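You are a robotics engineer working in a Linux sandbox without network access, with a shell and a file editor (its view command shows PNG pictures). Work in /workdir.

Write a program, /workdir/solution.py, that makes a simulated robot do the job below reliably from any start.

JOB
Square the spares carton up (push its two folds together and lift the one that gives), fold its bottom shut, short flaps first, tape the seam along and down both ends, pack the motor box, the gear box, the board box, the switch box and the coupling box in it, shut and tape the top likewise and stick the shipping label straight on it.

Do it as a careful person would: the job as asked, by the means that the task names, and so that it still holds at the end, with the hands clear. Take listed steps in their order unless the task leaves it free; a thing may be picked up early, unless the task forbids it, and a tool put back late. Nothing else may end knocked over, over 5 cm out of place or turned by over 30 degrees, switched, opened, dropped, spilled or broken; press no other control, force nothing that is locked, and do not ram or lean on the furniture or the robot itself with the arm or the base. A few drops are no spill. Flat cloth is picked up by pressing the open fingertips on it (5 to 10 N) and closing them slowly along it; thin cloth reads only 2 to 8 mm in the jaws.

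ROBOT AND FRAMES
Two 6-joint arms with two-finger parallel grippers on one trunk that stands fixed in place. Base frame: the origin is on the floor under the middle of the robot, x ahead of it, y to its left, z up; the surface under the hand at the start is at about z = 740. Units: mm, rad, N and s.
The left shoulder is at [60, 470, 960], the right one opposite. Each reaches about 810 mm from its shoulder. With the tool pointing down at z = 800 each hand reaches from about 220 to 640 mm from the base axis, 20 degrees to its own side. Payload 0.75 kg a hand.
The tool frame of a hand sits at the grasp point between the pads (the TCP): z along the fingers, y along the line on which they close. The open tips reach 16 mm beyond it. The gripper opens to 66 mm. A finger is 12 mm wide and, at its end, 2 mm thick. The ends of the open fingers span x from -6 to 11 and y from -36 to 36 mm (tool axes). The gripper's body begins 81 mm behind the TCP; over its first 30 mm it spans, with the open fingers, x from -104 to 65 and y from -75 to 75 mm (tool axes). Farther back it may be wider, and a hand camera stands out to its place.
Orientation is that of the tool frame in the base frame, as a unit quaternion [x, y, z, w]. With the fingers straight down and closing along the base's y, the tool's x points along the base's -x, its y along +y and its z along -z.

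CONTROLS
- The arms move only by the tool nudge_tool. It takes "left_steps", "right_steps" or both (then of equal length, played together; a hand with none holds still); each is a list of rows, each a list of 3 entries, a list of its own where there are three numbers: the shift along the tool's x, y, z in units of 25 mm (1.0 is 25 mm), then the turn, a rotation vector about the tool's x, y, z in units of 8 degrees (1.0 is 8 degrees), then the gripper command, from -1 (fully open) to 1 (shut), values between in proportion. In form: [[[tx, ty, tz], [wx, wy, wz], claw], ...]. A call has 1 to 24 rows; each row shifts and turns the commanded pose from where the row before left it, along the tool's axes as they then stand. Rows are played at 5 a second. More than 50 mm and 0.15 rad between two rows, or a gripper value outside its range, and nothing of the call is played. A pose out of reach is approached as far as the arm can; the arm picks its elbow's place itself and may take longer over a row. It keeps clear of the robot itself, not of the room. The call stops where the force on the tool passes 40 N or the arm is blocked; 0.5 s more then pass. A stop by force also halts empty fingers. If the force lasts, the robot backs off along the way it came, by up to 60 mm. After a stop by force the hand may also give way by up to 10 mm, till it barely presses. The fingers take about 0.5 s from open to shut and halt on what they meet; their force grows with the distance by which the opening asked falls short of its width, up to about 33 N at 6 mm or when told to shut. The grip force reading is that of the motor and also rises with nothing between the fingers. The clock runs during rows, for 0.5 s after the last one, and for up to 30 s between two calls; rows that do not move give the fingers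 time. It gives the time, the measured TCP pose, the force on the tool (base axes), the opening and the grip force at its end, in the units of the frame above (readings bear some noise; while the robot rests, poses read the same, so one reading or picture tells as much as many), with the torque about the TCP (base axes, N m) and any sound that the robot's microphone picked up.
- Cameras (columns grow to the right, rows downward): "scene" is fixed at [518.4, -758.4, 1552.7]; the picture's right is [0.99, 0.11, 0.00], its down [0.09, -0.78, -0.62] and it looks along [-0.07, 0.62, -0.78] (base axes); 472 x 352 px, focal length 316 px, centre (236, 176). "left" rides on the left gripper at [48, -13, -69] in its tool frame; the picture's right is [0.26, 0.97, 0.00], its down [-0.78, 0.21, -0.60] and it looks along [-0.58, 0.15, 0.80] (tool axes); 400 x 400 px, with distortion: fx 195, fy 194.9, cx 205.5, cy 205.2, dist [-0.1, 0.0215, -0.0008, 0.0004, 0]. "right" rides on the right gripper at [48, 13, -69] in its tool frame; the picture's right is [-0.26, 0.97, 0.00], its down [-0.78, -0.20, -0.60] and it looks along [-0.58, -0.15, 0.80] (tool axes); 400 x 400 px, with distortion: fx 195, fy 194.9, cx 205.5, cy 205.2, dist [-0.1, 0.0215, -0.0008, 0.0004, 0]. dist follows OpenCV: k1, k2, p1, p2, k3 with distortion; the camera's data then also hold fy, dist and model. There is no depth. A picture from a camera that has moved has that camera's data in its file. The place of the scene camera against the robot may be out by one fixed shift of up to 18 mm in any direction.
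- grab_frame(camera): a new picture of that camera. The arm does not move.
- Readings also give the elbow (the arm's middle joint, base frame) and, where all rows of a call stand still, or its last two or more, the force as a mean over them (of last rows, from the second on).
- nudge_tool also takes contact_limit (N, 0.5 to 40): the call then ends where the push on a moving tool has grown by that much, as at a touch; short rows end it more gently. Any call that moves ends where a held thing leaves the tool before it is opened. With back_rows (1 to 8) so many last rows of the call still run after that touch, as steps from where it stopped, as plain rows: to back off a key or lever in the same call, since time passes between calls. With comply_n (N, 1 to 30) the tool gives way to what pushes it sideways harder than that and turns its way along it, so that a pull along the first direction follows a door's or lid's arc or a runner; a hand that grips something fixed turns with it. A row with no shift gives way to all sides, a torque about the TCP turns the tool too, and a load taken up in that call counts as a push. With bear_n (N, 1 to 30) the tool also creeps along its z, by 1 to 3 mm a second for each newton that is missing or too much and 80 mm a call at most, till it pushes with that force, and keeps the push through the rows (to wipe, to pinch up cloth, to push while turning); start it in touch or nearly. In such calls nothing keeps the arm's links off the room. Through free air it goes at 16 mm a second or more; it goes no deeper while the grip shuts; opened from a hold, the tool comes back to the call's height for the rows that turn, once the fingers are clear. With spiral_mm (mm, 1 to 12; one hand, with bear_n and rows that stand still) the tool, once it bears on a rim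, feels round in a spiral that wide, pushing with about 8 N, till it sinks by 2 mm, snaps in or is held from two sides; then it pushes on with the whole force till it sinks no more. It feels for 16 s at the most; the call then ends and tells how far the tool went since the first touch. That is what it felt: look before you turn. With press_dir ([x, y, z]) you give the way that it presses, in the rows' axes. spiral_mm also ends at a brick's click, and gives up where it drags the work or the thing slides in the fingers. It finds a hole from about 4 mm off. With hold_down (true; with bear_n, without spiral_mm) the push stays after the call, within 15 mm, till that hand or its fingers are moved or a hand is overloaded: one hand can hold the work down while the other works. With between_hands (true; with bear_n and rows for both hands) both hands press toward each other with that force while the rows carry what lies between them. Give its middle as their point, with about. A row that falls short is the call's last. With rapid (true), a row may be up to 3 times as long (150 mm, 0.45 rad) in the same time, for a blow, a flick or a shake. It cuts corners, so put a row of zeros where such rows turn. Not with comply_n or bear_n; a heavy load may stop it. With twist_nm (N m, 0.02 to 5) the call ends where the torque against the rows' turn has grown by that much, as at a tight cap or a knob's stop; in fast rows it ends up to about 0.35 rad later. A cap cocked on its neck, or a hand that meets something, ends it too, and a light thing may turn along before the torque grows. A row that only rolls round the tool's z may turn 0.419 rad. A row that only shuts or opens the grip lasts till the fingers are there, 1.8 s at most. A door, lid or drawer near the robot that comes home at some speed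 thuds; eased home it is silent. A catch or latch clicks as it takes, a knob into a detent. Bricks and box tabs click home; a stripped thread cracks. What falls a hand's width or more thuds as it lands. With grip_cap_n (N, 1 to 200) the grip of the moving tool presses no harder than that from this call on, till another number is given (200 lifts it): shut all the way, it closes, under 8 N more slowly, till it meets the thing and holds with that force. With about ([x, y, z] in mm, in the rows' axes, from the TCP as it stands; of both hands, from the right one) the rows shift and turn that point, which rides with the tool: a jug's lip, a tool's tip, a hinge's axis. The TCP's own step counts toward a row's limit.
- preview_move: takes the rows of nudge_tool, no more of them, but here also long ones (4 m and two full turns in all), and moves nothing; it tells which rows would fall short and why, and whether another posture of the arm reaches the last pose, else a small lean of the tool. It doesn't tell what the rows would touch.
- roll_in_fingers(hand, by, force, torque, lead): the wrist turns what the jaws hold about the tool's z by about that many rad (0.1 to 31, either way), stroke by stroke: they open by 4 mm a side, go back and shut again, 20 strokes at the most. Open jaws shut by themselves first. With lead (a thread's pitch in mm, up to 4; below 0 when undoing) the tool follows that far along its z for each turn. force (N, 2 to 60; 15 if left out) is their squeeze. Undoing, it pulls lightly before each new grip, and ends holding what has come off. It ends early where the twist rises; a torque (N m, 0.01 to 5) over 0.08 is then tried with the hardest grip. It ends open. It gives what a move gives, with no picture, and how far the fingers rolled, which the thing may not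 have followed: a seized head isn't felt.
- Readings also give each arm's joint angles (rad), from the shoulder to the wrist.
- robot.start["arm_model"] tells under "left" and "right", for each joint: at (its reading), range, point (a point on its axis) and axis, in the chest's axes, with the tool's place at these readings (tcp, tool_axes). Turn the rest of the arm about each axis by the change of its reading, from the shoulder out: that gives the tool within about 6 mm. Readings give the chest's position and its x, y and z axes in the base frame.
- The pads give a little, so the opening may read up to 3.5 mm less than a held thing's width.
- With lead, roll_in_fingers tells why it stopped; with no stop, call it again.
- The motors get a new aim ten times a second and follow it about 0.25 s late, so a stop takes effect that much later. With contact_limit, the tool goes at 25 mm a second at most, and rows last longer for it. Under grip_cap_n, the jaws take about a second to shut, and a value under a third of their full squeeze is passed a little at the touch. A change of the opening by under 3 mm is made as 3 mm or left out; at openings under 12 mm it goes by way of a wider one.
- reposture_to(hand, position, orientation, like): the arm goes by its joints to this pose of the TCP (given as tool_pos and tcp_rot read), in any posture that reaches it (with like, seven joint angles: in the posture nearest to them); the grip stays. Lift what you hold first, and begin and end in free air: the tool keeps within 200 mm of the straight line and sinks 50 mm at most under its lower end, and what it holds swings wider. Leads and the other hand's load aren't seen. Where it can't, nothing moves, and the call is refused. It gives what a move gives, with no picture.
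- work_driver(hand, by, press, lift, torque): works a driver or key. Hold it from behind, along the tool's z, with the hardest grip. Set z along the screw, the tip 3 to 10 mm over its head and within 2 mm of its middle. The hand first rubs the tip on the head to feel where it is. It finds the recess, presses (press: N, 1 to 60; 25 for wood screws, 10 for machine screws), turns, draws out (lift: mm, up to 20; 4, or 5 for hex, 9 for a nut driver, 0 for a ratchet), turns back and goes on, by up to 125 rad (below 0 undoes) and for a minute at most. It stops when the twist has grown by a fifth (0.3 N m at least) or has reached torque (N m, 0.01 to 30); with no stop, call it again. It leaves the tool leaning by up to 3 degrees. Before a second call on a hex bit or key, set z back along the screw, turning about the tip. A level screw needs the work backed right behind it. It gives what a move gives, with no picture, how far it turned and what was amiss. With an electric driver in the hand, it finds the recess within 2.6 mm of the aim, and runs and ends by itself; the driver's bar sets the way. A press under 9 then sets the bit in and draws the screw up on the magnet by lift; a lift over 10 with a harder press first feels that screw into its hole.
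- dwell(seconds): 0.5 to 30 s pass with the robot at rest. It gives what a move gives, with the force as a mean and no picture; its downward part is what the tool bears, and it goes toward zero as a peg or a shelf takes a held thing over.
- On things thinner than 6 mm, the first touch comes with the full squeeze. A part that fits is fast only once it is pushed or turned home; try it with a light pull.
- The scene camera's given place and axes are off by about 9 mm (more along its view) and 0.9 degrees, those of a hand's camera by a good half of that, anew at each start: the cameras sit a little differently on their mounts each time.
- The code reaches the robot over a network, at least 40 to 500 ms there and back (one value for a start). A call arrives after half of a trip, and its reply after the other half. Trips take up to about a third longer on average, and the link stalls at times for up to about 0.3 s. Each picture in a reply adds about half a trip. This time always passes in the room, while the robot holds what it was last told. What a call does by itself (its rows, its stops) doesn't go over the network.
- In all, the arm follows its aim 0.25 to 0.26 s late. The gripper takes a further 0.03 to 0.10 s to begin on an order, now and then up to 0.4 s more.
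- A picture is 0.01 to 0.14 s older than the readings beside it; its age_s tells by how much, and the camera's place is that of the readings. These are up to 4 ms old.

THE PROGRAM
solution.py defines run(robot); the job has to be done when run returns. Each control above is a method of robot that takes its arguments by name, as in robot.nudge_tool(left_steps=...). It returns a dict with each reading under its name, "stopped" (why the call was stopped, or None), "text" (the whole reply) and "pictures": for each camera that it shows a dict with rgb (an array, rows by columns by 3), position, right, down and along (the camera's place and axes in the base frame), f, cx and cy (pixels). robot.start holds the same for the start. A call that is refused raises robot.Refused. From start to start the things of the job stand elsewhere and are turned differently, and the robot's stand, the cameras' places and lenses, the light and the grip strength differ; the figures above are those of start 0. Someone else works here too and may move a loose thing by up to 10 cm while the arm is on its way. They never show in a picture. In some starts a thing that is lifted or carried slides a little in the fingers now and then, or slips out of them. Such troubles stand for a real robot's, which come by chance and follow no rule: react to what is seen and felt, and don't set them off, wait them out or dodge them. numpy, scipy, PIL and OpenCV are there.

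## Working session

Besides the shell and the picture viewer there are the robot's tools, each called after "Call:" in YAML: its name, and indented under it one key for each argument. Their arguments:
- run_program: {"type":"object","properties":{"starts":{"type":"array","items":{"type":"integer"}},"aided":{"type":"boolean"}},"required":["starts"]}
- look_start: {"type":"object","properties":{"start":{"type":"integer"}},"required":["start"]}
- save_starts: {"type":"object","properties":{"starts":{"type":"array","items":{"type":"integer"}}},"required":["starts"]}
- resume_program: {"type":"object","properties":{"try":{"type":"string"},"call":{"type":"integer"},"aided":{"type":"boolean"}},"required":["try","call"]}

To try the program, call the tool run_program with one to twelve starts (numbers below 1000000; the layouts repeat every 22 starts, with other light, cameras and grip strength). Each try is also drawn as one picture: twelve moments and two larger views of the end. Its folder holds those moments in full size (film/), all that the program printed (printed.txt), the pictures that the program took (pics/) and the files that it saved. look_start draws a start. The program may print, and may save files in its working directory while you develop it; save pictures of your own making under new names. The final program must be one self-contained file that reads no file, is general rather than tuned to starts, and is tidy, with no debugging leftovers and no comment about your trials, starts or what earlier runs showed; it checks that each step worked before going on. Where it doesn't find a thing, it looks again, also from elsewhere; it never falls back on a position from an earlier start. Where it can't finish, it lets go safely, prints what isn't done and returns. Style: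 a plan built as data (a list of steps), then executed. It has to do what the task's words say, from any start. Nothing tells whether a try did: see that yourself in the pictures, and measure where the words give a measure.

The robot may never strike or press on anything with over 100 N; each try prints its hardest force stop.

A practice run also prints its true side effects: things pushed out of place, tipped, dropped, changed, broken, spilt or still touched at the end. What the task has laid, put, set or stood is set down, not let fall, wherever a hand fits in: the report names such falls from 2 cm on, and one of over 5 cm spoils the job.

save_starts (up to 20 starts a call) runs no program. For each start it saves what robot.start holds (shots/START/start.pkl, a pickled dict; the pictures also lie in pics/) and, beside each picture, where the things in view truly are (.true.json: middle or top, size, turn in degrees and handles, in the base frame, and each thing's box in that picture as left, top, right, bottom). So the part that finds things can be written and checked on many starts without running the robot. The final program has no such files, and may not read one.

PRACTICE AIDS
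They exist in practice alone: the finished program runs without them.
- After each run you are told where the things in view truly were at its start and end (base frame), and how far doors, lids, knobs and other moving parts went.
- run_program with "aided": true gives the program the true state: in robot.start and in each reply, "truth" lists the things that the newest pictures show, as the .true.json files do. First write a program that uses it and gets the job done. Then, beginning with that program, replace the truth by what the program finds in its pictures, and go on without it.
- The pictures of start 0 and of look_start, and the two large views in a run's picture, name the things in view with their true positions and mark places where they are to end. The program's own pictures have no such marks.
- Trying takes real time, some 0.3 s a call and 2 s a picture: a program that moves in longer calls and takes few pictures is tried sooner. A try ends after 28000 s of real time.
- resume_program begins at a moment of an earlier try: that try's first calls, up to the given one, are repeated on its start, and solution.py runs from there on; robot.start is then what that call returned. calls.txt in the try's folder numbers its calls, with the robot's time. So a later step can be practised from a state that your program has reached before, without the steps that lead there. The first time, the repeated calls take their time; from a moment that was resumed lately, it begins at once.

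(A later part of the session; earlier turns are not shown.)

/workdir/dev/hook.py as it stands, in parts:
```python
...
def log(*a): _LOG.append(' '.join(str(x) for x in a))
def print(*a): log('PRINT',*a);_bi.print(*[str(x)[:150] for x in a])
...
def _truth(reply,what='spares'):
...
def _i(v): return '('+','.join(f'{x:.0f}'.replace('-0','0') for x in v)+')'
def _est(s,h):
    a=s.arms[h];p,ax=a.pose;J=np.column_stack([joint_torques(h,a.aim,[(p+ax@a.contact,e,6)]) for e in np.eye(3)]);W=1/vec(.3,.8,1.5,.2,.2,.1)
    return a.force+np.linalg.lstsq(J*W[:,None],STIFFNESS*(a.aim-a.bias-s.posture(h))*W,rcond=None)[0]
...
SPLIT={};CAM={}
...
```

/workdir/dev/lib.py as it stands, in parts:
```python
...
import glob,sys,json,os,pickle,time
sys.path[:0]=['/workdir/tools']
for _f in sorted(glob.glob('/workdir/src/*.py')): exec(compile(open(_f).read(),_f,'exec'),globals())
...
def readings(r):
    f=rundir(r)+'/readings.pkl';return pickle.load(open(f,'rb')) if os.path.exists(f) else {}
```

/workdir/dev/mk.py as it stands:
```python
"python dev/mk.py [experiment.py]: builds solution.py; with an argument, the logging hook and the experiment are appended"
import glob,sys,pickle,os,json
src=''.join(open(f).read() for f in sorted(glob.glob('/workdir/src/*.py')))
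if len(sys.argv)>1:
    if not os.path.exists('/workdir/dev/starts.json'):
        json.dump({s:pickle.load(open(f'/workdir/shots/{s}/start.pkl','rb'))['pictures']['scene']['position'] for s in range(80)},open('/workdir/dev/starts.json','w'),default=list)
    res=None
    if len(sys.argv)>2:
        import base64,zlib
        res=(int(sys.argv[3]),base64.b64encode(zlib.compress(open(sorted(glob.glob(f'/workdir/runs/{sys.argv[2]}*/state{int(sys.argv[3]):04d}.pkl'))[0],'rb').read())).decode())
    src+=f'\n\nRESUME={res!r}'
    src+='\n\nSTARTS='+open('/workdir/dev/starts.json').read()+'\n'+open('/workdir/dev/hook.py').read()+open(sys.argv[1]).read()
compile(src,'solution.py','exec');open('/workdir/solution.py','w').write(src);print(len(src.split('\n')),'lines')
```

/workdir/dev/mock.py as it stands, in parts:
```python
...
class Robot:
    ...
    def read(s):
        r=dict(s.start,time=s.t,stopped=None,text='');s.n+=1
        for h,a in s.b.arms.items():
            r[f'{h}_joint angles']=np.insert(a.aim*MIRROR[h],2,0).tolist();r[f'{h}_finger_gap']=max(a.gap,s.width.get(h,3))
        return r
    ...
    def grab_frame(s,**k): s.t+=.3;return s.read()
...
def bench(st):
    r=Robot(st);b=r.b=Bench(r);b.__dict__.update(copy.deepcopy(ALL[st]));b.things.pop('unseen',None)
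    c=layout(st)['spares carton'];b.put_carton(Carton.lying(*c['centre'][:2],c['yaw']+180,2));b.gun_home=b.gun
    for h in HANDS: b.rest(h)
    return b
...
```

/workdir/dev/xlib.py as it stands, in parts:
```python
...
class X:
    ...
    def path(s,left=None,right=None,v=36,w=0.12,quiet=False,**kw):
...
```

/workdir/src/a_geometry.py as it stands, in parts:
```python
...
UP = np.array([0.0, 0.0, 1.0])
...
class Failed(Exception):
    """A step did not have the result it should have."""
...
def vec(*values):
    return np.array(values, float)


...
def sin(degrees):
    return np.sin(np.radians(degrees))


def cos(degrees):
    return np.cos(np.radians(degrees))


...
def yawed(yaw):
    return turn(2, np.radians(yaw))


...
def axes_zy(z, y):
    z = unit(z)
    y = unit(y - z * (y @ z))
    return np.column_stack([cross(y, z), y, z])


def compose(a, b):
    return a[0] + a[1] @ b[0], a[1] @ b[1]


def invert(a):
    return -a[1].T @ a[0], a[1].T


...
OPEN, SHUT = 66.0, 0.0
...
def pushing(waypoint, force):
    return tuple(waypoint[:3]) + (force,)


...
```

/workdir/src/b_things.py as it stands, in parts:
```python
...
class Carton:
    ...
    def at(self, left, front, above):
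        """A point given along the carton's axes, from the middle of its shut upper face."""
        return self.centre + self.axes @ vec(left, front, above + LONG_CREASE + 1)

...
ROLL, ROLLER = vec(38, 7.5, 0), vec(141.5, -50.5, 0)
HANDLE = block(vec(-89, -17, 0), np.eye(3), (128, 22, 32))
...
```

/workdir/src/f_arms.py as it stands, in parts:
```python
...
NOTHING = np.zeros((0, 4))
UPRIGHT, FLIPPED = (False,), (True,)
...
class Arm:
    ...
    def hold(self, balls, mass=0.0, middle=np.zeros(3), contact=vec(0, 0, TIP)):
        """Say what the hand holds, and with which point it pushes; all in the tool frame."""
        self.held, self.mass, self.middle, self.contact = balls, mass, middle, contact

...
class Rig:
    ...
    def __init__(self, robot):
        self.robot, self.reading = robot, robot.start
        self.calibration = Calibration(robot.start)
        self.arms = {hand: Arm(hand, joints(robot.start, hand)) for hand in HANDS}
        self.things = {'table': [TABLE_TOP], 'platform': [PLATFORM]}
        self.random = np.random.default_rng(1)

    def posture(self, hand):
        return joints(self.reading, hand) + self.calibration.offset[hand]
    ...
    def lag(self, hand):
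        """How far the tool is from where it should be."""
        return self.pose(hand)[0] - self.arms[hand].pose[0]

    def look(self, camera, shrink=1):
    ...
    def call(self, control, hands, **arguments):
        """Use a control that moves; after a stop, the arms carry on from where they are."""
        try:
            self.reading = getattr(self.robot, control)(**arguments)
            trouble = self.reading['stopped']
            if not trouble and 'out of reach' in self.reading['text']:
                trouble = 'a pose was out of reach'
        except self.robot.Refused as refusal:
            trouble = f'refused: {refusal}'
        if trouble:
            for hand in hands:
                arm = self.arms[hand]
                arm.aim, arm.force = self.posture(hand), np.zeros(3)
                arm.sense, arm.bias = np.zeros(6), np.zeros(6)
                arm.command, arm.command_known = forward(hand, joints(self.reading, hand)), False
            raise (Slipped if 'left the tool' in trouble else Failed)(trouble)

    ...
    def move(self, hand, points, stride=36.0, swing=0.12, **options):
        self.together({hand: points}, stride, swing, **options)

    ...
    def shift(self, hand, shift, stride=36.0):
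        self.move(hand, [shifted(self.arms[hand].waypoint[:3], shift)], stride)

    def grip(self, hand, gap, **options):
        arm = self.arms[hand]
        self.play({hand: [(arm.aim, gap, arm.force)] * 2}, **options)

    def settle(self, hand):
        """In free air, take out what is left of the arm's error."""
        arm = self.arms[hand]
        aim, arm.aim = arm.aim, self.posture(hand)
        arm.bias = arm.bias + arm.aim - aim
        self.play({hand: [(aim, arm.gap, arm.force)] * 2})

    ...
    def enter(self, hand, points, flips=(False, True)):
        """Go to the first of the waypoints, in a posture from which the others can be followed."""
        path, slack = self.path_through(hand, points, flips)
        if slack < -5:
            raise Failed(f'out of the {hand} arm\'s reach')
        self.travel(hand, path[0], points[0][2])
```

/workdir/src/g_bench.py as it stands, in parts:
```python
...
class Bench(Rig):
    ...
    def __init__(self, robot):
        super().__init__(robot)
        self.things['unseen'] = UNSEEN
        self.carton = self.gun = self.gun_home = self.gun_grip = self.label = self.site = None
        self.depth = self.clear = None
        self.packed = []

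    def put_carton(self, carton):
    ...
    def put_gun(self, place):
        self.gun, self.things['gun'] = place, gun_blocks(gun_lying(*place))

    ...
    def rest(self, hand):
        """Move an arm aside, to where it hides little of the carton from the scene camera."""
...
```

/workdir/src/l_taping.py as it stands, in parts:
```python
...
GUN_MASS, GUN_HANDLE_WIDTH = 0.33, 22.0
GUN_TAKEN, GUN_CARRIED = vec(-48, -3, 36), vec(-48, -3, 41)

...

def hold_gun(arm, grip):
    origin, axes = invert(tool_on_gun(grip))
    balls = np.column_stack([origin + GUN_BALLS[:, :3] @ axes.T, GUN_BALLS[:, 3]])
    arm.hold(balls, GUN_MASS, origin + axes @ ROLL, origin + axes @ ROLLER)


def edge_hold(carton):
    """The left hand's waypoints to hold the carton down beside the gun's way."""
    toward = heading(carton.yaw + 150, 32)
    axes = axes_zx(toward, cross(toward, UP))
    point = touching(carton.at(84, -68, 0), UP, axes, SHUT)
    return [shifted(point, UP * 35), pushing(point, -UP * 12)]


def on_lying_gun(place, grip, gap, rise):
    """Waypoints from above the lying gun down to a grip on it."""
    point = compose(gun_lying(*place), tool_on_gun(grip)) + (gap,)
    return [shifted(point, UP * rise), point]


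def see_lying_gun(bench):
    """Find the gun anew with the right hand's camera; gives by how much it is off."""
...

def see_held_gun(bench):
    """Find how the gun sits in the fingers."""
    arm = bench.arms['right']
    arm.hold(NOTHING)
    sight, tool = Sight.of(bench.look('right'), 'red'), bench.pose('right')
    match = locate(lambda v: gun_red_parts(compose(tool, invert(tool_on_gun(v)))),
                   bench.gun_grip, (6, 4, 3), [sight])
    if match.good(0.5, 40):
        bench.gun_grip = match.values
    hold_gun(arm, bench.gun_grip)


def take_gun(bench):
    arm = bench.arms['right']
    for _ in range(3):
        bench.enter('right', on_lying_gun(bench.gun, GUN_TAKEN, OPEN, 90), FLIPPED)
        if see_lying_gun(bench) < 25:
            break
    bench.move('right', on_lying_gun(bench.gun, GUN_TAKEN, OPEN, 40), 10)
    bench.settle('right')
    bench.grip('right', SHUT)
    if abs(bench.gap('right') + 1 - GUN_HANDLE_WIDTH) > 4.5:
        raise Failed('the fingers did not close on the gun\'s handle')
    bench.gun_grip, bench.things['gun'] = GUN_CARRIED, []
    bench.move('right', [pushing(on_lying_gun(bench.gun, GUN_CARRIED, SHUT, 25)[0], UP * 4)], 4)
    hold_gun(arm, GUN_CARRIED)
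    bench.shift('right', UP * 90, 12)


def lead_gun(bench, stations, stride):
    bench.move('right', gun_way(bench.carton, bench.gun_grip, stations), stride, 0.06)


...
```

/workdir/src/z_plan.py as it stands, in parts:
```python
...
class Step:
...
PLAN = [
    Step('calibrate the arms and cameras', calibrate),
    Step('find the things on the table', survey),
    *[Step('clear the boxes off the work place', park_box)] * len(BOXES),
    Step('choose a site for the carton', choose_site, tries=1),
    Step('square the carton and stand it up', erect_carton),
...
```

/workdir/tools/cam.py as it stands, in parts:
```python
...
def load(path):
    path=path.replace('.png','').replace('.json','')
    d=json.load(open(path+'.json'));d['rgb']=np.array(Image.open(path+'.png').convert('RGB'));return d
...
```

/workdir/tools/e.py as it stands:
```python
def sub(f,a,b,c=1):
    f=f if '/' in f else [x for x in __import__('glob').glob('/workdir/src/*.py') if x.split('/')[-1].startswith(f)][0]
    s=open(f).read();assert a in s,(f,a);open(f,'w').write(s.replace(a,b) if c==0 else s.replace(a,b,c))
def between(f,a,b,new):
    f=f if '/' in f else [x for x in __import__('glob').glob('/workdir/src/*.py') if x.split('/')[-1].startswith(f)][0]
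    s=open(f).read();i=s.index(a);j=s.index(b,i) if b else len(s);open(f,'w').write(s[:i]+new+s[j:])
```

```bash
cd /workdir && cat src/i_boxes.py src/m_flip.py src/y_site.py src/z_plan.py dev/hook.py; dev/p 090 170 | tail -90
```

```text
# ------------------------------------------------------------ steps: boxes

def size_of(box):
    return 2 * np.linalg.norm(box[1:], axis=1)


def frame_of(box):
    return box[0], box[1:].T * 2 / size_of(box)


def box_grips(size):
    """Tool poses in a box's frame, with the width they grip: easy and upright ones first."""
    leans = (0, 12, -12, 24, -24, 34, -34, 44, -44, 54, -54)
    for tight, lean, side, sign in itertools.product((False, True), leans, (1, 0), (1, -1)):
        if size[side] < OPEN - 3 and (size[side] > OPEN - 8) == tight:
            jaws = np.eye(3)[side] * sign
            axes = axes_zy(cross(UP, jaws) * sin(lean) - UP * cos(lean), jaws)
            height = max(size[2] - 20, 5.5 + TIP * cos(lean) + 6 * abs(sin(lean)))
            yield (UP * (height - size[2] / 2), axes), size[side]


def onto(box, grip, gap, rise, cant=0.0):
    """Waypoints from above a box down to a grip on it; cant tips the jaws' line."""
    position, axes = compose(frame_of(box), grip)
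    axes = spin(cross(axes[:, 1], UP) * np.radians(cant)) @ axes
    position = position + UP * abs(cant) * 0.35
    return [(position + UP * rise, axes, gap), (position, axes, gap)]


@dataclass
class Carry:
    """How a box is to be gripped, and where it is to be set down from how high."""
    grip: tuple
    width: float
    cant: float
    place: np.ndarray
    rise: float


def plan_carry(bench, hand, name, places, rise=60.0, leeway=6.0):
    """The most upright grip with which the box can go to the first of the places, or None."""
    box, without = bench.things[name][0], ('arm', name)
    for cants in ((0,), (10, -10)):
        grips = [(grip, width, cant) for grip, width in box_grips(size_of(box)) for cant in cants
                 if bench.ease(hand, onto(box, grip, OPEN, 70, cant), ['table'], without, UPRIGHT) > 4]
        for (grip, width, cant), place in itertools.product(grips, places):
            way = onto(place, grip, min(OPEN, width + 12), rise)
            if bench.ease(hand, way, ['table'], without, UPRIGHT) > leeway:
                return Carry(grip, width, cant, place, rise)
    return None


def search_box(bench, name):
    """Look for a box that is not where it was, from ever more places."""
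    last, views = bench.things[name][0][0], []
    for offset in (0, -170, 170, -400, 400, -650):
        target = vec(np.clip(last[0], 380, 560), np.clip(last[1] + offset, -950, 350), TABLE)
        views += [bench.peek(target), bench.look('scene')]
        if bench.see_box(name, views, 130) or bench.see_box(name, views, 900):
            return
    raise Failed(f'the {name} is not to be seen')


def take_box(bench, hand, name, carry):
    """Look at the box from just above, grip it and lift it."""
    arm, box = bench.arms[hand], bench.things[name][0]
    way = onto(box, carry.grip, OPEN, 70, carry.cant)
    bench.make_way(hand, way)
    bench.enter(hand, way, UPRIGHT)
    if not bench.see_box(name, [bench.look(hand)], 60):
        search_box(bench, name)
        raise Failed(f'the {name} was not where it had been')
    seen = bench.things[name][0]
    seen[1:3] *= np.sign(seen[1] @ box[1])
    if np.abs(corners(seen) - corners(box)).max() > 22:
        raise Failed(f'the {name} has been moved')
    above, down = onto(seen, carry.grip, OPEN, 30, carry.cant)
    bench.move(hand, [above, down], 9)
    if norm(bench.lag(hand)) > 8:
        raise Failed(f'the fingers did not get round the {name}')
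    bench.grip(hand, SHUT)
    if abs(bench.gap(hand) + 1 - carry.width) > 4.5:
        raise Failed(f'the fingers did not close on the {name}')
    size = size_of(seen)
    middle, axes = invert(carry.grip)
    ends = np.linspace(-1, 1, 3)[:, None] * axes[:, 0] * (size[0] - size[1]) / 2
    arm.hold(np.insert(middle + ends, 3, np.hypot(*size[1:]) / 2 + 2, axis=1))
    bench.shift(hand, UP * 75, 15)


def set_box_down(bench, hand, name, carry):
    arm = bench.arms[hand]
    above, down = onto(carry.place, carry.grip, SHUT, carry.rise)
    bench.things[name] = []
    try:
        bench.make_way(hand, [above, down])
        bench.enter(hand, [above, down], UPRIGHT)
        bench.settle(hand)
        bench.move(hand, [shifted(down, UP * 18)], 16)
        if abs(bench.gap(hand) + 1 - carry.width) > 5:
            raise Slipped(f'the {name} is gone from the fingers')
    finally:
        bench.things[name] = [box_block(size_of(carry.place), *bench.pose(hand)[0][:2], 0)]
    bench.move(hand, [shifted(down, UP * -2.5)], 5)
    bench.grip(hand, min(OPEN, carry.width + 14))
    arm.hold(NOTHING)
    bench.things[name] = [carry.place]
    bench.shift(hand, UP * 30, 10)
    bench.shift(hand, UP * (carry.rise - 28), 25)


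def carry_box(bench, hand, name, carry):
    take_box(bench, hand, name, carry)
    try:
        set_box_down(bench, hand, name, carry)
    except Slipped:
        back_off(bench)
        search_box(bench, name)
        raise


def free_spots(bench, name, room):
    """Bare cells, 15 mm apart, where a box has room."""
    free = (bench.depth > 55) & (smooth(bench.clear.astype(np.float32), 60) > 0.9)
    free &= ~cells_near(bench.loose([name]), room) & ~cells_near(bench.things['gun'], 88)
    return GRID[::3, ::3][free[::3, ::3]]


def parking_places(bench, name):
    """Places beyond the tape gun, nearest to the right arm first."""
    size, shoulder = size_of(bench.things[name][0]), SHOULDER['right'][:2]
    spots = [spot for spot in free_spots(bench, name, 62) if spot[1] < bench.gun[1]]
    spots.sort(key=lambda spot: norm(spot - shoulder))
    return [box_block(size, *spot, bearing(spot - shoulder) + more)
            for spot in spots[:40] for more in (0, 180, 90, 270)]


def relay_places(bench, name):
    """Places between the arms, from which the right hand can take the box on."""
    size = size_of(bench.things[name][0])
    spots = sorted(free_spots(bench, name, 68), key=lambda spot: norm(spot - (300, 0)))
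    return [box_block(size, *spot, bearing(spot - SHOULDER['right'][:2]) + more)
            for spot in spots[:30] for more in (0, 180)]


def parked(bench, name):
    return bench.things[name][0][0][1] < bench.gun[1] - 40


def park_box(bench):
    """Move one more box beyond the tape gun, by way of the left hand if need be."""
    names = sorted((name for name in BOXES if not parked(bench, name)),
                   key=lambda name: norm(bench.things[name][0][0] - SHOULDER['right']))
    for hand, name in itertools.chain(*(itertools.product([hand], names) for hand in HANDS[::-1])):
        places = (parking_places if hand == 'right' else relay_places)(bench, name)
        carry = plan_carry(bench, hand, name, places)
        if carry:
            carry_box(bench, hand, name, carry)
            if hand == 'left':
                bench.rest(hand)
                carry = plan_carry(bench, 'right', name, parking_places(bench, name))
                if not carry:
                    raise Failed(f'the right hand cannot take the {name} on')
                carry_box(bench, 'right', name, carry)
            return
    if names:
        raise Failed('out of reach: ' + ', '.join(names))


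# -------------------------------------------- steps: turning the carton over

TURNING_AXIS, TURNING_HEIGHT, SQUEEZE = -78.0, 165.0, 11.0


def turning_ways(carton, site, sense, camera):
    """Each hand's waypoints to squeeze the carton by its short walls and roll it onto the site."""
    start = carton.at(0, 0, TURNING_AXIS)
    end = vec(*site[:2], TABLE - TURNING_AXIS)

    def grips(share, height, clear, force):
        middle = start + (end - start) * share
        middle[2] = middle[2] if height is None else TABLE + height
        left, front, _ = yawed(carton.yaw + (site[2] - carton.yaw) * share).T
        jaws = spin(left * sense * np.radians(12 + 180 * share)) @ front
        dip = 22 * cos(180 * share)
        axes = axes_zy(-left * cos(dip) - cross(left, jaws) * sin(dip), jaws * camera)
        reach = left * (LENGTH / 2 + BOARD + clear)
        pivot = axes_zy(left * cos(40) - UP * sin(40), front * -1)
        return (pushing(touching(middle + reach, left, axes, 60), -left * force),
                pushing(touching(middle - reach, -left, pivot, SHUT), left * force))

    stages = [grips(0, None, 45, 0), grips(0, None, 4, 0), grips(0, None, 0, SQUEEZE)]
    stages += [grips(share, TURNING_HEIGHT, 0, SQUEEZE) for share in np.linspace(0, 1, 13)]
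    stages += [grips(1, None, 0, SQUEEZE), grips(1, None, 4, 0), grips(1, None, 45, 0)]
    return dict(zip(HANDS, map(list, zip(*stages))))


# ------------------------------------------------ steps: choosing the site

def site_jobs(site):
    """The work at a site, the likeliest to fail first: hand, waypoints, whether with the gun."""
    tube, box = Carton.standing(*site), Carton.standing(*site, shut_below=True)
    for carton in (box, tube):
        yield 'right', gun_way(carton, GUN_CARRIED, TAPING), True
        yield 'left', seam_hold(carton) + edge_hold(carton), False
        yield 'left', [back_flap_grip(carton)] + left_flap_way(carton) + back_flap_way(carton), False
        yield 'right', (right_flap_way(carton.opened(54 if carton is tube else 90))
                        + right_stroke_way(carton)), False
        yield 'right', front_flap_way(carton), False


def site_ease(bench, site, floor):
    """The margin by which the carton can be worked on at a site; floor cuts it short."""
    tube, obstacles = Carton.standing(*site), bench.loose(['carton']) + [PLATFORM]
    ease = min(cell_value(bench.depth, corners(tube.blocks()[:4]).reshape(-1, 3)).min() + 10,
               room_between(tube.blocks(), obstacles) - 15,
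               room_between(tube.opened(52).blocks(), obstacles))
    for hand, way, with_gun in site_jobs(site):
        if ease <= floor:
            break
        if with_gun:
            hold_gun(bench.arms[hand], GUN_CARRIED)
        ease = min(ease, bench.ease(hand, way, (), ('arm', 'carton', 'table') + ('gun',) * with_gun))
        bench.arms[hand].hold(NOTHING)
    return ease


def choose_site(bench):
    """Find the place for the standing carton with the most room and reach for all the work."""
    best, site = -150.0, vec(450, -180, 118)
    for scale in np.linspace(1, 0.1, 400):
        other = site + bench.random.normal(size=3) * scale * (40, 40, 10)
        ease = site_ease(bench, other, best)
        if ease > best:
            best, site = ease, other
    if best < -5:
        raise Failed('no room to stand the carton')
    bench.site = site


# ---------------------------------------------------------------- the plan

def back_off(bench):
    """Let go of everything and take both hands out of the way."""
    for hand, arm in bench.arms.items():
        try:
            if len(arm.held) and bench.gap(hand) > 5:
                continue
            arm.hold(NOTHING)
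            if bench.room(hand, arm.aim, OPEN) < 25:
                here = bench.pose(hand)
                bench.move(hand, [drawn_back(here, 0, max(arm.gap, 30))] * 2
                           + [shifted(drawn_back(here, 70, max(arm.gap, 30)), UP * 30)], 15)
            bench.rest(hand)
        except Failed as trouble:
            print(f'the {hand} hand could not back off: {trouble}')


@dataclass
class Step:
    purpose: str
    action: callable
    arguments: tuple = ()
    tries: int = 3


PLAN = [
    Step('calibrate the arms and cameras', calibrate),
    Step('find the things on the table', survey),
    *[Step('clear the boxes off the work place', park_box)] * len(BOXES),
    Step('choose a site for the carton', choose_site, tries=1),
    Step('square the carton and stand it up', erect_carton),
    *[Step('fold the bottom shut', fold, tries=1)
      for fold in (fold_right_flap, fold_left_flap, fold_back_flap, fold_front_flap)],
    Step('take the tape gun', take_gun),
    *[Step('tape the bottom', part, tries=1) for part in (tape_far_end, tape_seam, tape_near_end)],
    Step('put the tape gun back', return_gun),
]


def perform(bench, step):
    for _ in range(step.tries):
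        try:
            step.action(bench, *step.arguments)
            return True
        except Failed as trouble:
            print(f'trouble in "{step.purpose}": {trouble}')
            back_off(bench)
    return False


def run(robot):
    bench = Bench(robot)
    for index, step in enumerate(PLAN):
        if not perform(bench, step):
            print('not done:', '; '.join(dict.fromkeys(left.purpose for left in PLAN[index:])))
            return
    print('done')
# ---- development hook: logs to log.txt
import sys as _sys,pickle as _pickle,traceback as _tb,time as _time,json as _json,builtins as _bi
_LOG=[];_N=[0];_B=[None];SNAP=set();START=-1;_TRUTH={};_RD={};_CMD={'left':[],'right':[]};_MOVES=[]
np.set_printoptions(precision=1,suppress=True,linewidth=200)
def log(*a): _LOG.append(' '.join(str(x) for x in a))
def print(*a): log('PRINT',*a);_bi.print(*[str(x)[:150] for x in a])
def _where():
    f=_sys._getframe(2);out=[]
    while f:
        n=f.f_code.co_name
        if n in('perform','run'): break
        if n not in('call','play','together','move','shift','_call','_look','<listcomp>','_see','inner','_tog'): out.append(f'{n}:{f.f_lineno}')
        f=f.f_back
    return out
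def _short(n): return n.replace('spares carton','').replace(' bottom flap','B').replace(' top flap','T').replace(' wall','W').strip()
def _truth(reply,what='spares'):
    T=reply.get('truth') or []
    _TRUTH.update({t['name']:t for t in T});out=[]
    for t in sorted(T,key=lambda t:t['name']):
        if what in t['name'] and 'inside' not in t['name']:
            if 'now' in t:
                if abs(t['now'])>1.5: out.append(f"{_short(t['name'])} {t['now']:.0f}")
            else: out.append(f"{_short(t['name'])} {[round(c) for c in t.get('centre',t.get('top',[]))]} y{t.get('yaw')} t{t.get('tilt')}")
    return '; '.join(out)
class _Proxy:
    def __init__(s,r): s.r=r;s.start=r.start;s.Refused=r.Refused
    def __getattr__(s,n):
        def inner(**k):
            x=getattr(s.r,n)(**k);_N[0]+=1;s.last=x
            _RD[_N[0]]={**{a:b for a,b in x.items() if a not in('pictures','arm_model')},'pictures':{c:{**p,'rgb':cv2.imencode('.png',p['rgb'])[1]} for c,p in (x.get('pictures') or {}).items()}}
            for l in x['text'].split('\n'):
                if 'heard' in l: log('   >>',l[:150],'t',x['time'])
            return x
        return inner
def _i(v): return '('+','.join(f'{x:.0f}'.replace('-0','0') for x in v)+')'
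def _est(s,h):
    a=s.arms[h];p,ax=a.pose;J=np.column_stack([joint_torques(h,a.aim,[(p+ax@a.contact,e,6)]) for e in np.eye(3)]);W=1/vec(.3,.8,1.5,.2,.2,.1)
    return a.force+np.linalg.lstsq(J*W[:,None],STIFFNESS*(a.aim-a.bias-s.posture(h))*W,rcond=None)[0]
_order0=Arm.order
def _order(s,q,o): c=_order0(s,q,o);_CMD[s.hand].append(c.copy());return c
Arm.order=_order
_call0=Rig.call
def _call(s,control,hands,**k):
    w=_where();rec={h:dict(n=_N[0]+1,hand=h,control=control,where=w[:3],cmds=_CMD[h][:],before=joints(s.reading,h),offset=s.calibration.offset[h],**copy.deepcopy({a:b for a,b in s.arms[h].__dict__.items() if a not in('held','hand')})) for h in hands}
    for h in hands: _CMD[h].clear()
    try: _call0(s,control,hands,**k)
    except Failed as e:
        log(f'#{_N[0]} STOP {w[:3]} {str(e)[:80]}',*[vec(*s.reading[h+'_contact_force']) for h in hands]);raise
    for h in hands: _MOVES.append(dict(rec[h],after=joints(s.reading,h),felt=s.reading[h+'_contact_force']))
    if not w[0].startswith(('travel','reposture')):
        log(f"#{_N[0]} t{s.reading['time']:.0f} {' '.join(w[:2] if w[0][:4] in('grip','sett','pinc') else w[:1])}",*[f"| {h[0]} lag{_i(s.lag(h))} r{np.degrees(norm(spin_of(s.pose(h)[1].T@s.arms[h].pose[1]))):.0f} g{s.gap(h):.1f} F{_i(s.arms[h].force)} est{_i(_est(s,h))} rd{norm(s.reading[h+'_contact_force']):.0f}" for h in hands])
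        if any(x.split(':')[0] in SNAP for x in w): snap(s)
Rig.call=_call
SPLIT={};CAM={}
_tog0=Rig.together
def _tog(s,paths,*a,**k):
    n=next((SPLIT[x.split(':')[0]] for x in _where() if x.split(':')[0] in SPLIT),0);L=len(next(iter(paths.values())))
    if not n: return _tog0(s,paths,*a,**k)
    for i in range(0,L,n):
        _tog0(s,{h:list(w)[i:i+n] for h,w in paths.items()},*a,**k);snap(s)
        for h in paths:
            if h in CAM: s.robot.grab_frame(camera=CAM[h])
Rig.together=_tog
def snap(s,what='spares',camera='scene'):
    x=s.robot.grab_frame(camera=camera);log(f'    snap {_N[0]}:',_truth(x,what))
_look0=Rig.look
def _look(s,camera,*a):
    v=_look0(s,camera,*a);_truth(s.robot.last);return v
Rig.look=_look
_see0=Bench.see_carton
def _see(s,make,guess,spread,*a,**k):
    try: v=_see0(s,make,guess,spread,*a,**k)
    except Failed: log(f'  #{_N[0]} see FAILED guess',vec(*guess),'| truth',_truth(s.robot.last));raise
    c=s.carton;m,o=c.wall('front')[:2];log(f'  #{_N[0]} see',vec(*guess),'->',v,'front',m+o*2,'| truth',_truth(s.robot.last));return v
Bench.see_carton=_see
_perform0=perform
def perform(bench,step):
    _B[0]=bench;t=_time.process_time();log(f"== {step.purpose} {step.arguments} call {_N[0]} t{bench.reading['time']:.0f}")
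    ok=_perform0(bench,step);log(f'   cpu {_time.process_time()-t:.0f} site',bench.site)
    mark(bench);return ok
def mark(bench):
    log('MARK',_N[0]);state={k:v for k,v in bench.__dict__.items() if k not in('robot','reading','arms','calibration','carton')}
    state.update(arms={h:a.__dict__ for h,a in bench.arms.items()},calibration=bench.calibration.__dict__,carton=bench.carton and bench.carton.__dict__,truth=dict(_TRUTH))
    _pickle.dump(state,open(f'state{_N[0]:04d}.pkl','wb'))
_run0=run
def experiment(start): pass
def run(robot):
    global START
    p=vec(*robot.start['pictures']['scene']['position']) if 'scene' in (robot.start.get('pictures') or {}) else vec(0,0,0)
    START=next((int(s) for s,q in STARTS.items() if norm(p-q)<.01),-1);log('START',START);experiment(START)
    try:
        if RESUME:
            import base64,zlib
            _N[0],state=RESUME[0],_pickle.loads(zlib.decompress(base64.b64decode(RESUME[1])));init0=Bench.__init__
            def init(b,r):
                Rig0=Calibration.__init__;Calibration.__init__=lambda *a:None;init0(b,r);Calibration.__init__=Rig0;state.pop('truth',None)
                b.calibration.__dict__.update(state.pop('calibration'))
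                for h,a in state.pop('arms').items(): b.arms[h].__dict__.update(a)
                c=state.pop('carton');b.carton=c and Carton(**c);b.__dict__.update(state);log('resumed; lags',[b.lag(h) for h in HANDS])
            Bench.__init__=init
        _run0(_Proxy(robot))
    except Exception: log(_tb.format_exc());_bi.print(_tb.format_exc()[-600:])
    finally:
        open('log.txt','w').write('\n'.join(_LOG)+'\n');_pickle.dump(_RD,open('readings.pkl','wb'));_pickle.dump(_MOVES,open('moves.pkl','wb'))
/workdir/runs/090_start0
START -1
resumed; lags [array([ 0. ,  0.1, -2.3]), array([ 0.4,  1.4, -0.6])]
== t () call 260 t494
  go 0 ((-108, 20, 70, 0, 0, 0),)
#261 t496 go:2423 | r lag(2,0,0) r1 g21.8 F(0,0,0) est(0,1,1) rd13
    snap 262 true roller (-115,1,20) psi 70 | model (-117,-4,20) psi 69 aim psi 70 est [ 0.6 -0.1  0.7] gap 21.8 |  [384, -250, 876] y-55.0 t90
#263 t498 settle:1163 f:2426 | r lag(0,0,0) r1 g21.8 F(0,0,0) est(-2,0,2) rd11
  go 0 ((-108, 12, 70, 0, 0, 2), (-88, 12, 70, 0, 0, 2))
#264 t499 go:2423 | r lag(0,-1,1) r1 g21.8 F(0,0,-2) est(-1,0,-1) rd10
    snap 265 true roller (-113,2,12) psi 70 | model (-112,-4,12) psi 71 aim psi 70 est [ 0.5  0.4 -1.3] gap 21.8 |  [384, -250, 876] y-55.0 t90
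#266 t501 go:2423 | r lag(-1,1,0) r1 g21.8 F(0,0,-2) est(-1,0,-2) rd10
    snap 267 true roller (-90,-2,12) psi 70 | model (-91,-5,12) psi 70 aim psi 70 est [ 0.6  1.3 -1.7] gap 21.8 |  [384, -250, 876] y-55.0 t90
  go 0 ((-88, 12, 70, 0, 0, 3.5), (-68, 12, 70, 0, 0, 3.5))
   >> heard: rip t 502.4
#268 t502 go:2423 | r lag(-2,1,1) r1 g21.8 F(0,0,-4) est(0,0,-4) rd6
    snap 269 true roller (-88,1,12) psi 71 | model (-90,-4,12) psi 70 aim psi 70 est [ 0.1  0.3 -3.9] gap 21.8 |  [384, -250, 876] y-55.0 t90
   >> heard: rip t 504.4
#270 t504 go:2423 | r lag(-1,-1,0) r0 g21.8 F(0,0,-4) est(-1,0,-3) rd10
    snap 271 true roller (-73,1,12) psi 70 | model (-73,-3,12) psi 70 aim psi 70 est [ 0.6  0.7 -3.1] gap 21.8 |  [384, -250, 876] y-55.0 t90
  go 0 ((-68, 12, 70, 0, 0, 5), (-48, 12, 70, 0, 0, 5))
#272 t506 go:2423 | r lag(-1,-1,1) r0 g21.8 F(0,0,-5) est(0,0,-6) rd6
    snap 273 true roller (-71,2,12) psi 70 | model (-72,-3,13) psi 70 aim psi 70 est [ 0.4  0.  -5.5] gap 21.8 |  [384, -250, 876] y-55.0 t90
   >> heard: rip t 508.1
#274 t508 go:2423 | r lag(-1,-4,-1) r0 g21.6 F(0,0,-5) est(0,1,-6) rd3
    snap 275 true roller (-56,3,11) psi 70 | model (-56,0,11) psi 70 aim psi 70 est [ 0.9 -0.2 -5.6] gap 21.6 |  [384, -250, 876] y-55.0 t90
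  go 0 ((-48, 12, 70, 0, 0, 6.5), (-28, 12, 70, 0, 0, 6.5))
#276 t510 go:2423 | r lag(-2,-5,0) r0 g21.6 F(0,0,-6) est(1,1,-8) rd5
    snap 277 true roller (-55,6,11) psi 70 | model (-55,0,12) psi 70 aim psi 70 est [ 0.5 -1.2 -7.6] gap 21.6 |  [384, -250, 876] y-55.0 t90
   >> heard: rip t 511.7
#278 t512 go:2423 | r lag(0,-4,0) r0 g21.6 F(0,0,-6) est(-1,0,-7) rd8
    snap 279 true roller (-37,1,11) psi 70 | model (-36,-3,12) psi 70 aim psi 70 est [ 1.2  0.8 -6.7] gap 21.6 |  [384, -250, 876] y-55.0 t90
  go 0 ((-28, 12, 70, 0, 0, 8.5), (-8, 12, 70, 0, 0, 8.5))
#280 t513 go:2423 | r lag(1,-3,0) r0 g21.6 F(0,0,-8) est(-1,1,-7) rd7
    snap 281 true roller (-36,1,11) psi 70 | model (-35,-3,12) psi 70 aim psi 70 est [ 1.   0.2 -7.5] gap 21.6 |  [384, -250, 876] y-55.0 t90
   >> heard: rip t 515.3
#282 t515 go:2423 | r lag(2,-4,-1) r0 g21.6 F(0,0,-8) est(-2,1,-7) rd8
    snap 283 true roller (-19,1,11) psi 69 | model (-17,-3,11) psi 70 aim psi 70 est [ 1.4  0.8 -7. ] gap 21.6 |  [384, -250, 876] y-55.0 t90
#284 t517 f:2428 | l lag(-1,2,0) r0 g45.9 F(0,0,0) est(1,-2,-2) rd6
#285 t521 f:2428 | l lag(1,1,3) r0 g0.0 F(0,0,0) est(1,-2,0) rd5
#286 t523 f:2428 | l lag(0,1,-2) r1 g0.0 F(0,0,-12) est(1,-2,-13) rd21
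  go 0 ((-8, 20, 70, 0, 0, 0), (35, 20, 68, 0, 0, 0), (35, 12, 68, 0, 0, 8.5), (60, 12, 66, 0, 0, 8.5))
#287 t524 go:2423 | r lag(-1,2,-6) r1 g21.6 F(0,0,0) est(-2,-1,3) rd11
    snap 288 true roller (-10,1,14) psi 70 | model (-8,-3,14) psi 71 aim psi 70 est [0.4 1.8 2.6] gap 21.6 |  [384, -250, 876] y-55.0 t90
#289 t527 go:2423 | r lag(-2,0,-1) r1 g21.6 F(0,0,0) est(0,0,0) rd14
    snap 290 true roller (30,0,19) psi 67 | model (33,-3,19) psi 68 aim psi 68 est [ 0.1  0.3 -0.3] gap 21.6 |  [384, -250, 876] y-55.0 t90
   >> heard: rip t 529.3
#291 t529 go:2423 | r lag(-2,1,0) r0 g21.6 F(0,0,-8) est(1,1,-10) rd13
    snap 292 true roller (31,3,11) psi 67 | model (33,-2,12) psi 68 aim psi 68 est [ 0.  -1.2 -9.5] gap 21.6 |  [384, -250, 876] y-55.0 t90
   >> heard: rip t 531.8
#293 t532 go:2423 | r lag(3,-4,-1) r0 g21.6 F(0,0,-8) est(-2,0,-7) rd9
    snap 294 true roller (47,2,12) psi 65 | model (50,-3,11) psi 66 aim psi 66 est [ 1.4  1.7 -7. ] gap 21.6 |  [384, -250, 876] y-55.0 t90
  go 14 ((62, 12, 66, 0, 0, 8.5), (85, 12, 64, 0, 0, 8.5))
#295 t534 go:2423 | r lag(0,-2,0) r1 g21.6 F(0,0,-8) est(-1,0,-7) rd11
    snap 296 true roller (56,14,11) psi 66 | model (59,11,12) psi 67 aim psi 66 est [ 0.4  1.2 -7.3] gap 21.6 |  [384, -250, 876] y-55.0 t90
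#297 t536 go:2423 | r lag(1,-2,0) r1 g21.6 F(0,0,-8) est(-1,1,-8) rd9
    snap 298 true roller (76,19,11) psi 63 | model (78,12,11) psi 64 aim psi 64 est [ 0.9  0.1 -7.6] gap 21.6 |  [384, -250, 876] y-55.0 t90
  go 0 ((87, 12, 64, 0, 0, 8.5), (122, 12, 58, 0, 0, 8.5))
#299 t538 go:2423 | r lag(1,-1,-1) r1 g21.8 F(0,0,-8) est(0,0,-8) rd9
    snap 300 true roller (79,11,11) psi 63 | model (82,-2,10) psi 64 aim psi 64 est [ 0.7  0.1 -7.9] gap 21.8 |  [385, -250, 876] y-55.0 t90
#301 t541 go:2423 | r lag(2,-2,-4) r1 g22.4 F(0,0,-8) est(-1,0,-6) rd10
    snap 302 true roller (107,14,11) psi 55 | model (117,-1,7) psi 59 aim psi 58 est [ 0.9  1.  -6.4] gap 22.4 |  [385, -250, 876] y-55.0 t90
  go 0 ((126, 20, 54, 0, 0, 0), (146, 12, 40, 0, 0, 0), (146, -14, 22, 0, 0, 0), (136, -14, 20, 0, -4, 0), (136, -34, 20, 0, -4, 0), (134, -34, 20, 0, -6, 0), (134, -60, 
#303 t543 go:2423 | r lag(-2,-1,-2) r1 g21.8 F(0,0,0) est(0,0,0) rd15
    snap 304 true roller (122,13,18) psi 53 | model (124,1,17) psi 54 aim psi 54 est [-0.  -0.5 -0.1] gap 21.8 |  [385, -250, 876] y-55.0 t90
#305 t547 go:2423 | r lag(-1,-1,1) r1 g21.8 F(0,0,0) est(0,0,-1) rd16
    snap 306 true roller (142,12,12) psi 40 | model (142,-1,13) psi 40 aim psi 40 est [-0.1 -0.1 -0.7] gap 21.8 |  [385, -250, 876] y-55.0 t90
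#307 t551 go:2423 | r lag(0,-1,0) r1 g21.8 F(0,0,0) est(0,0,0) rd17
    snap 308 true roller (141,11,-13) psi 21 | model (141,-2,-15) psi 22 aim psi 22 est [-0.1  0.3 -0.5] gap 21.8 |  [385, -250, 876] y-55.0 t90
#309 t553 go:2423 | r lag(-1,-1,1) r1 g22.1 F(2,-3,0) est(3,-3,-2) rd13
    snap 310 true roller (133,16,-15) psi 20 | model (130,1,-10) psi 19 aim psi 20 est [-4.1 -1.4 -1.7] gap 22.1 |  [385, -250, 876] y-55.0 t90
#311 t555 go:2423 | r lag(-2,-3,3) r2 g22.1 F(2,-3,0) est(4,-2,-2) rd7
    snap 312 true roller (133,19,-34) psi 21 | model (129,2,-28) psi 19 aim psi 20 est [-4.1 -1.6 -2.1] gap 22.1 |  [385, -250, 876] y-55.0 t90
#313 t556 go:2423 | r lag(-1,-2,2) r2 g22.4 F(3,-5,0) est(5,-4,-3) rd16
    snap 314 true roller (133,20,-37) psi 21 | model (126,1,-28) psi 19 aim psi 20 est [-6.1 -1.3 -2.5] gap 22.4 |  [385, -250, 876] y-55.0 t90
   >> heard: snap t 558.8
#315 t559 go:2423 | r lag(0,-5,3) r2 g22.7 F(3,-5,0) est(5,-4,-3) rd9
    snap 316 true roller (132,30,-66) psi 23 | model (123,3,-52) psi 18 aim psi 20 est [-5.7 -1.8 -2.7] gap 22.7 |  [385, -250, 876] y-55.0 t90
  go 0 ((146, -60, 24, 0, 0, 0), (146, 10, 36, 0, 0, 0), (110, 70, 52, 0, 0, 0), (50, 80, 58, 0, 0, 0))
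#317 t560 go:2423 | r lag(3,-4,-1) r1 g22.7 F(0,0,0) est(-1,0,-1) rd10
    snap 318 true roller (148,26,-72) psi 28 | model (136,-1,-60) psi 24 aim psi 24 est [ 0.7  0.7 -0.6] gap 22.7 |  [385, -250, 877] y-55.0 t90
#319 t563 go:2423 | r lag(1,0,-1) r1 g22.7 F(0,0,0) est(-1,0,-1) rd10
    snap 320 true roller (156,26,-2) psi 40 | model (140,-2,9) psi 36 aim psi 36 est [ 0.2  0.5 -0.7] gap 22.7 |  [385, -250, 877] y-55.0 t90
#321 t566 go:2423 | r lag(1,-1,-1) r1 g22.7 F(0,0,0) est(-1,0,0) rd9
    snap 322 true roller (119,19,64) psi 56 | model (103,-3,70) psi 52 aim psi 52 est [ 0.7  0.9 -0.5] gap 22.7 |  [385, -250, 876] y-55.0 t90
#323 t569 go:2423 | r lag(1,-1,0) r1 g22.4 F(0,0,0) est(-1,1,0) rd13
    snap 324 true roller (55,12,76) psi 61 | model (44,-2,80) psi 58 aim psi 58 est [0.8 0.  0.2] gap 22.4 |  [385, -250, 876] y-55.0 t90
   cpu 1 site [ 452.6 -194.1  119.6]
MARK 325
PRINT done
```

```bash
cd /workdir && cat > /tmp/ed.py <<'E'
import sys;sys.path.insert(0,'/workdir/tools')
from e import *
sub('f_','''        self.random = np.random.default_rng(1)
''','''        self.random = np.random.default_rng(1)
        self.heard = ''
''')
sub('f_','''        """How far the tool is from where it should be."""
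        return self.pose(hand)[0] - self.arms[hand].pose[0]
''','''        """How far the point with which the tool pushes is from where it should be."""
        arm, (position, axes) = self.arms[hand], self.pose(hand)
        return position - arm.pose[0] + (axes - arm.pose[1]) @ arm.contact
''')
sub('f_','''            trouble = self.reading['stopped']
''','''            self.heard += self.reading.get('heard') or ''
            trouble = self.reading['stopped']
''')
s=open('/workdir/src/l_taping.py').read()
a=s.index('GUN_TAKEN, GUN_CARRIED');b=s.index('def hold_gun')
s=s[:a]+'''GUN_TAKEN, GUN_CARRIED = vec(-48, -3, 36), vec(-48, -3, 38)
HOVER = 14.0


@dataclass
class Stretch:
    """A part of the tape's way: the stations in the air before it, and those on the card.

    A station is the roller's middle along the seam and above it, and the gun's slope and twist.
    The tape is heard to rip off the roll as it sticks.
    """
    approach: list
    stations: list
    normal: tuple
    force: float
    rips: int


FAR_END = Stretch([(-170, 62, 64, 10), (-160, -20, 74, 12)],
                  [(-136, -52, 77, 12), (-136, -12, 75, 12)], (-1, 0, 0), 4.5, 1)
SEAM = [Stretch([(-150, 30, 72, 10)], [(-110, 12, 70, 6), (-50, 12, 70, 2)], (0, 0, 1), 6, 2),
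        Stretch([], [(-56, 12, 70, 2), (10, 12, 68, 0)], (0, 0, 1), 6, 2),
        Stretch([], [(4, 12, 68, 0), (70, 12, 66, 0)], (0, 0, 1), 6, 2),
        Stretch([], [(64, 12, 66, 0), (116, 12, 64, 0)], (0, 0, 1), 6, 2)]
NEAR_END = Stretch([(150, 22, 44, 0)], [(136, -8, 20, 0), (136, -52, 20, 0)], (1, 0, 0), 4.5, 1)
CUT = [(152, 10, 36, 0), (110, 70, 52, 0), (50, 80, 58, 0)]
TAPING = [station for part in (FAR_END, *SEAM, NEAR_END)
          for station in part.approach + part.stations] + CUT


def tool_on_gun(grip):
    """The tool's pose in the gun's frame; grip is its x and z there, and its lean."""
    along, up, lean = grip
    return vec(along, HANDLE[0, 1], up), axes_zy(vec(sin(lean), 0, -cos(lean)), vec(0, 1, 0))


def gun_way(carton, stations, shift=(0, 0, 0)):
    """Waypoints that lead the gun's roller through the stations, shifted along the carton's axes."""
    way = []
    for along, above, slope, twist in stations:
        left, front, _ = yawed(carton.yaw - twist).T
        axes = np.column_stack([-left * cos(slope) - UP * sin(slope),
                                UP * cos(slope) - left * sin(slope), front])
        pose = carton.at(*vec(along, 0, above) + shift) - axes @ ROLLER, axes
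        way.append(compose(pose, tool_on_gun(GUN_CARRIED)) + (SHUT,))
    return way


'''+s[b:]
a=s.index('def see_held_gun');b=s.index('def take_gun');s=s[:a]+s[b:]
a=s.index('def lead_gun')
s=s[:a]+'''def roll_tape(bench, stretch):
    """Press the roller on and roll it along; where no tape is heard, try beside that line."""
    carton, normal, before = bench.carton, vec(*stretch.normal), bench.heard.count('rip')

    def way(stations, aside, height):
        return gun_way(carton, stations, vec(0, bench.gun_aside + aside, 0) + normal * height)

    def pressed(stations, aside, height):
        return [pushing(point, carton.axes @ normal * -stretch.force)
                for point in way(stations, aside, height)]

    height, first, last = 0.0, stretch.stations[:1], stretch.stations[-1:]
    bench.move('right', way(stretch.approach, 0, 0) + way(first, 0, HOVER), 14, 0.06)
    for aside in (0, 9, -9, 18, -18, 27, -27):
        bench.move('right', way(first, aside, height + HOVER), 14, 0.06)
        bench.settle('right')
        for _ in range(4):
            bench.move('right', pressed(first, aside, height), 4)
            error = bench.lag('right') @ carton.axes @ normal
            if abs(error) < 2.5:
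                break
            height += error
            if abs(height) > 28:
                raise Failed('the roller does not meet the carton where it should')
        bench.move('right', pressed(last, aside, height), 6, 0.06)
        bench.move('right', way(last, aside, height + HOVER), 6)
        if bench.heard.count('rip') - before >= stretch.rips:
            bench.gun_aside += aside
            return
    raise Failed('the tape does not stick')


def tape_far_end(bench):
    bench.enter('right', gun_way(bench.carton, TAPING), FLIPPED)
    roll_tape(bench, FAR_END)


def tape_seam(bench):
    """Once the tape holds the flaps, the left hand moves out of the gun's way."""
    roll_tape(bench, SEAM[0])
    bench.shift('left', UP * 25, 8)
    way = edge_hold(bench.carton)
    bench.move('left', way[:1], 20, 0.1)
    bench.move('left', way[1:], 8)
    for stretch in SEAM[1:]:
        roll_tape(bench, stretch)


def tape_near_end(bench):
    roll_tape(bench, NEAR_END)
    bench.move('right', gun_way(bench.carton, CUT, (0, bench.gun_aside, 0)), 12, 0.06)
    bench.shift('left', UP * 40, 10)


def return_gun(bench):
    arm = bench.arms['right']
    bench.rest('left')
    bench.enter('right', on_lying_gun(bench.gun_home, GUN_CARRIED, SHUT, 70), FLIPPED)
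    above, down = on_lying_gun(bench.gun_home, GUN_CARRIED, SHUT, 20)
    bench.move('right', [above], 10)
    bench.settle('right')
    bench.move('right', [pushing(down, -UP * 5)], 4)
    arm.hold(NOTHING)
    bench.move('right', [down], 4)
    bench.grip('right', 50)
    bench.put_gun(bench.gun_home)
    bench.move('right', on_lying_gun(bench.gun, GUN_TAKEN, OPEN, 90)[:1], 15)
    see_lying_gun(bench)
'''
s=s.replace("bench.gun_grip, bench.things['gun'] = GUN_CARRIED, []","bench.gun_aside, bench.things['gun'] = 0.0, []")
s=s.replace("def hold_gun(arm, grip):\n    origin, axes = invert(tool_on_gun(grip))","def hold_gun(arm):\n    origin, axes = invert(tool_on_gun(GUN_CARRIED))").replace("hold_gun(arm, GUN_CARRIED)","hold_gun(arm)")
open('/workdir/src/l_taping.py','w').write(s)
sub('g_','self.gun_home = self.gun_grip = self.label','self.gun_home = self.label')
sub('g_','        self.packed = []\n','        self.packed, self.gun_aside = [], 0.0\n')
sub('y_','gun_way(carton, GUN_CARRIED, TAPING)','gun_way(carton, TAPING)')
sub('y_','hold_gun(bench.arms[hand], GUN_CARRIED)','hold_gun(bench.arms[hand])')
E
python /tmp/ed.py; cat /tmp/t31.py; grep -n "def shifted" -A6 src/a_geometry.py; grep -n "def pushing" -A6 src/a_geometry.py; python - <<'E'
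import pickle
R=pickle.load(open('/workdir/runs/090_start0/readings.pkl','rb'))
for n,r in R.items():
    if r.get('heard'): print(n,repr(r['heard']))
print([k for k in R[270]])
E
```

```text
import sys;sys.path.insert(0,'/workdir/dev')
from lib import *
b=loadstate('085_start0');c=b.carton
A=b.arms['right'];L=b.arms['left'];hold_gun(A,GUN_CARRIED);b.things['gun']=[]
for c in (c,Carton.standing(*c.centre[:2],c.yaw,shut_below=True)):
  b.put_carton(c);W=gun_way(c,GUN_CARRIED,TAPING)
  for st,w in zip(TAPING,W):
    L.aim=b.path_through('left',edge_hold(c) if st[0]>-50 else seam_hold(c),(False,))[0][-1];L.gap=0 if st[0]>-50 else 46
    qq,s=b.path_through('right',[w],(True,));print(st,'slack %.0f'%s,'arm %.0f'%b.room('right',qq,0,without=list(b.things))[0],'things %.0f'%b.room('right',qq,0,['carton'],['arm'])[0],qq[0].round(2).tolist())
114:def shifted(pose, shift):
115-    return (pose[0] + shift,) + tuple(pose[1:])
116-
117-
118-def between(a, b, stride, swing):
119-    """Poses from a (left out) to b, at most stride mm and swing rad apart."""
120-    return blend(a, b, step_count(a, b, stride, swing))
292:def pushing(waypoint, force):
293-    return tuple(waypoint[:3]) + (force,)
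294-
295-
296-def force_of(waypoint):
297-    return waypoint[3] if len(waypoint) > 3 else np.zeros(3)
298-
268 'rip'
270 'rip'
274 'rip'
278 'rip'
282 'rip'
291 'rip'
293 'rip'
315 'snap'
['stopped', 'text', 'time', 'left_tool_pos', 'left_tcp_rot', 'left_contact_force', 'left_torque', 'left_finger_gap', 'left_grasp_force', 'left_joint angles', 'left_elbow', 'right_tool_pos', 'right_tcp_rot', 'right_contact_force', 'right_torque', 'right_finger_gap', 'right_grasp_force', 'right_joint angles', 'right_elbow', "right joints allow a turn about the tool's z of", 'chest position', 'chest axes', 'heard', 'truth', 'pictures']
```

```bash
cd /workdir && python - <<'E'
import sys;sys.path.insert(0,'/workdir/tools')
from e import *
sub('l_',"bench.move('right', pressed(last, aside, height), 6, 0.06)","bench.move('right', pressed(stretch.stations[1:], aside, height), 6, 0.06)")
E
cat > dev/x6.py <<'E'
SPLIT.update(roll_tape=1)
def back_off(b): pass
_snap0=snap
def gunline(s,T):
    t=T.get('red tape gun');A=s.carton.axes
    if not t: return ''
    k=T.get('spares carton inside');o=s.carton.at(0,0,0)
    if k: o=vec(*k['top'][:2],o[2])
    c,h=(vec(*t['centre'])-o)@A,(vec(*t['handles'][0])-o)@A;d=h-c
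    psi=np.degrees(np.arctan2(d[2],d[0]))+10.3;gx=-vec(cos(psi),0,sin(psi));gy=vec(-sin(psi),0,cos(psi))
    r=c+gx*141.5-gy*50.5;r[1]=c[1]-d[1]*1.5
    g=compose(s.pose('right'),invert(tool_on_gun(GUN_CARRIED)));m=-g[1][:,0]@A
    return f"true roller {_i(r)} psi {psi:.0f} | model {_i((g[0]+g[1]@ROLLER-o)@A)} psi {np.degrees(np.arctan2(m[2],m[0])):.0f} est {_est(s,'right')@A}"
def snap(s,what='spares',camera='scene'):
    x=s.robot.grab_frame(camera='scene');c=_truth(x)
    log(f'    snap {_N[0]}',gunline(s,_TRUTH),'|',c[:28])
E
cat dev/x6.py - > dev/x7.py <<'E'
FAR_END.stations=[(-136,z,77-(z+60)/25,12) for z in (-60,-50,-40,-30,-20,-10)]
NEAR_END.stations=[(136,z,20,0) for z in (-8,-18,-28,-38,-48,-58)]
def f(b):
    b.gun_home=b.gun;b.heard='';b.gun_aside=0.;hold_gun(b.arms['right'])
PLAN[:]=[Step('t',f,tries=1)]+PLAN[-4:]
E
python dev/mk.py dev/x7.py 087 258
```

```text
2454 lines
```

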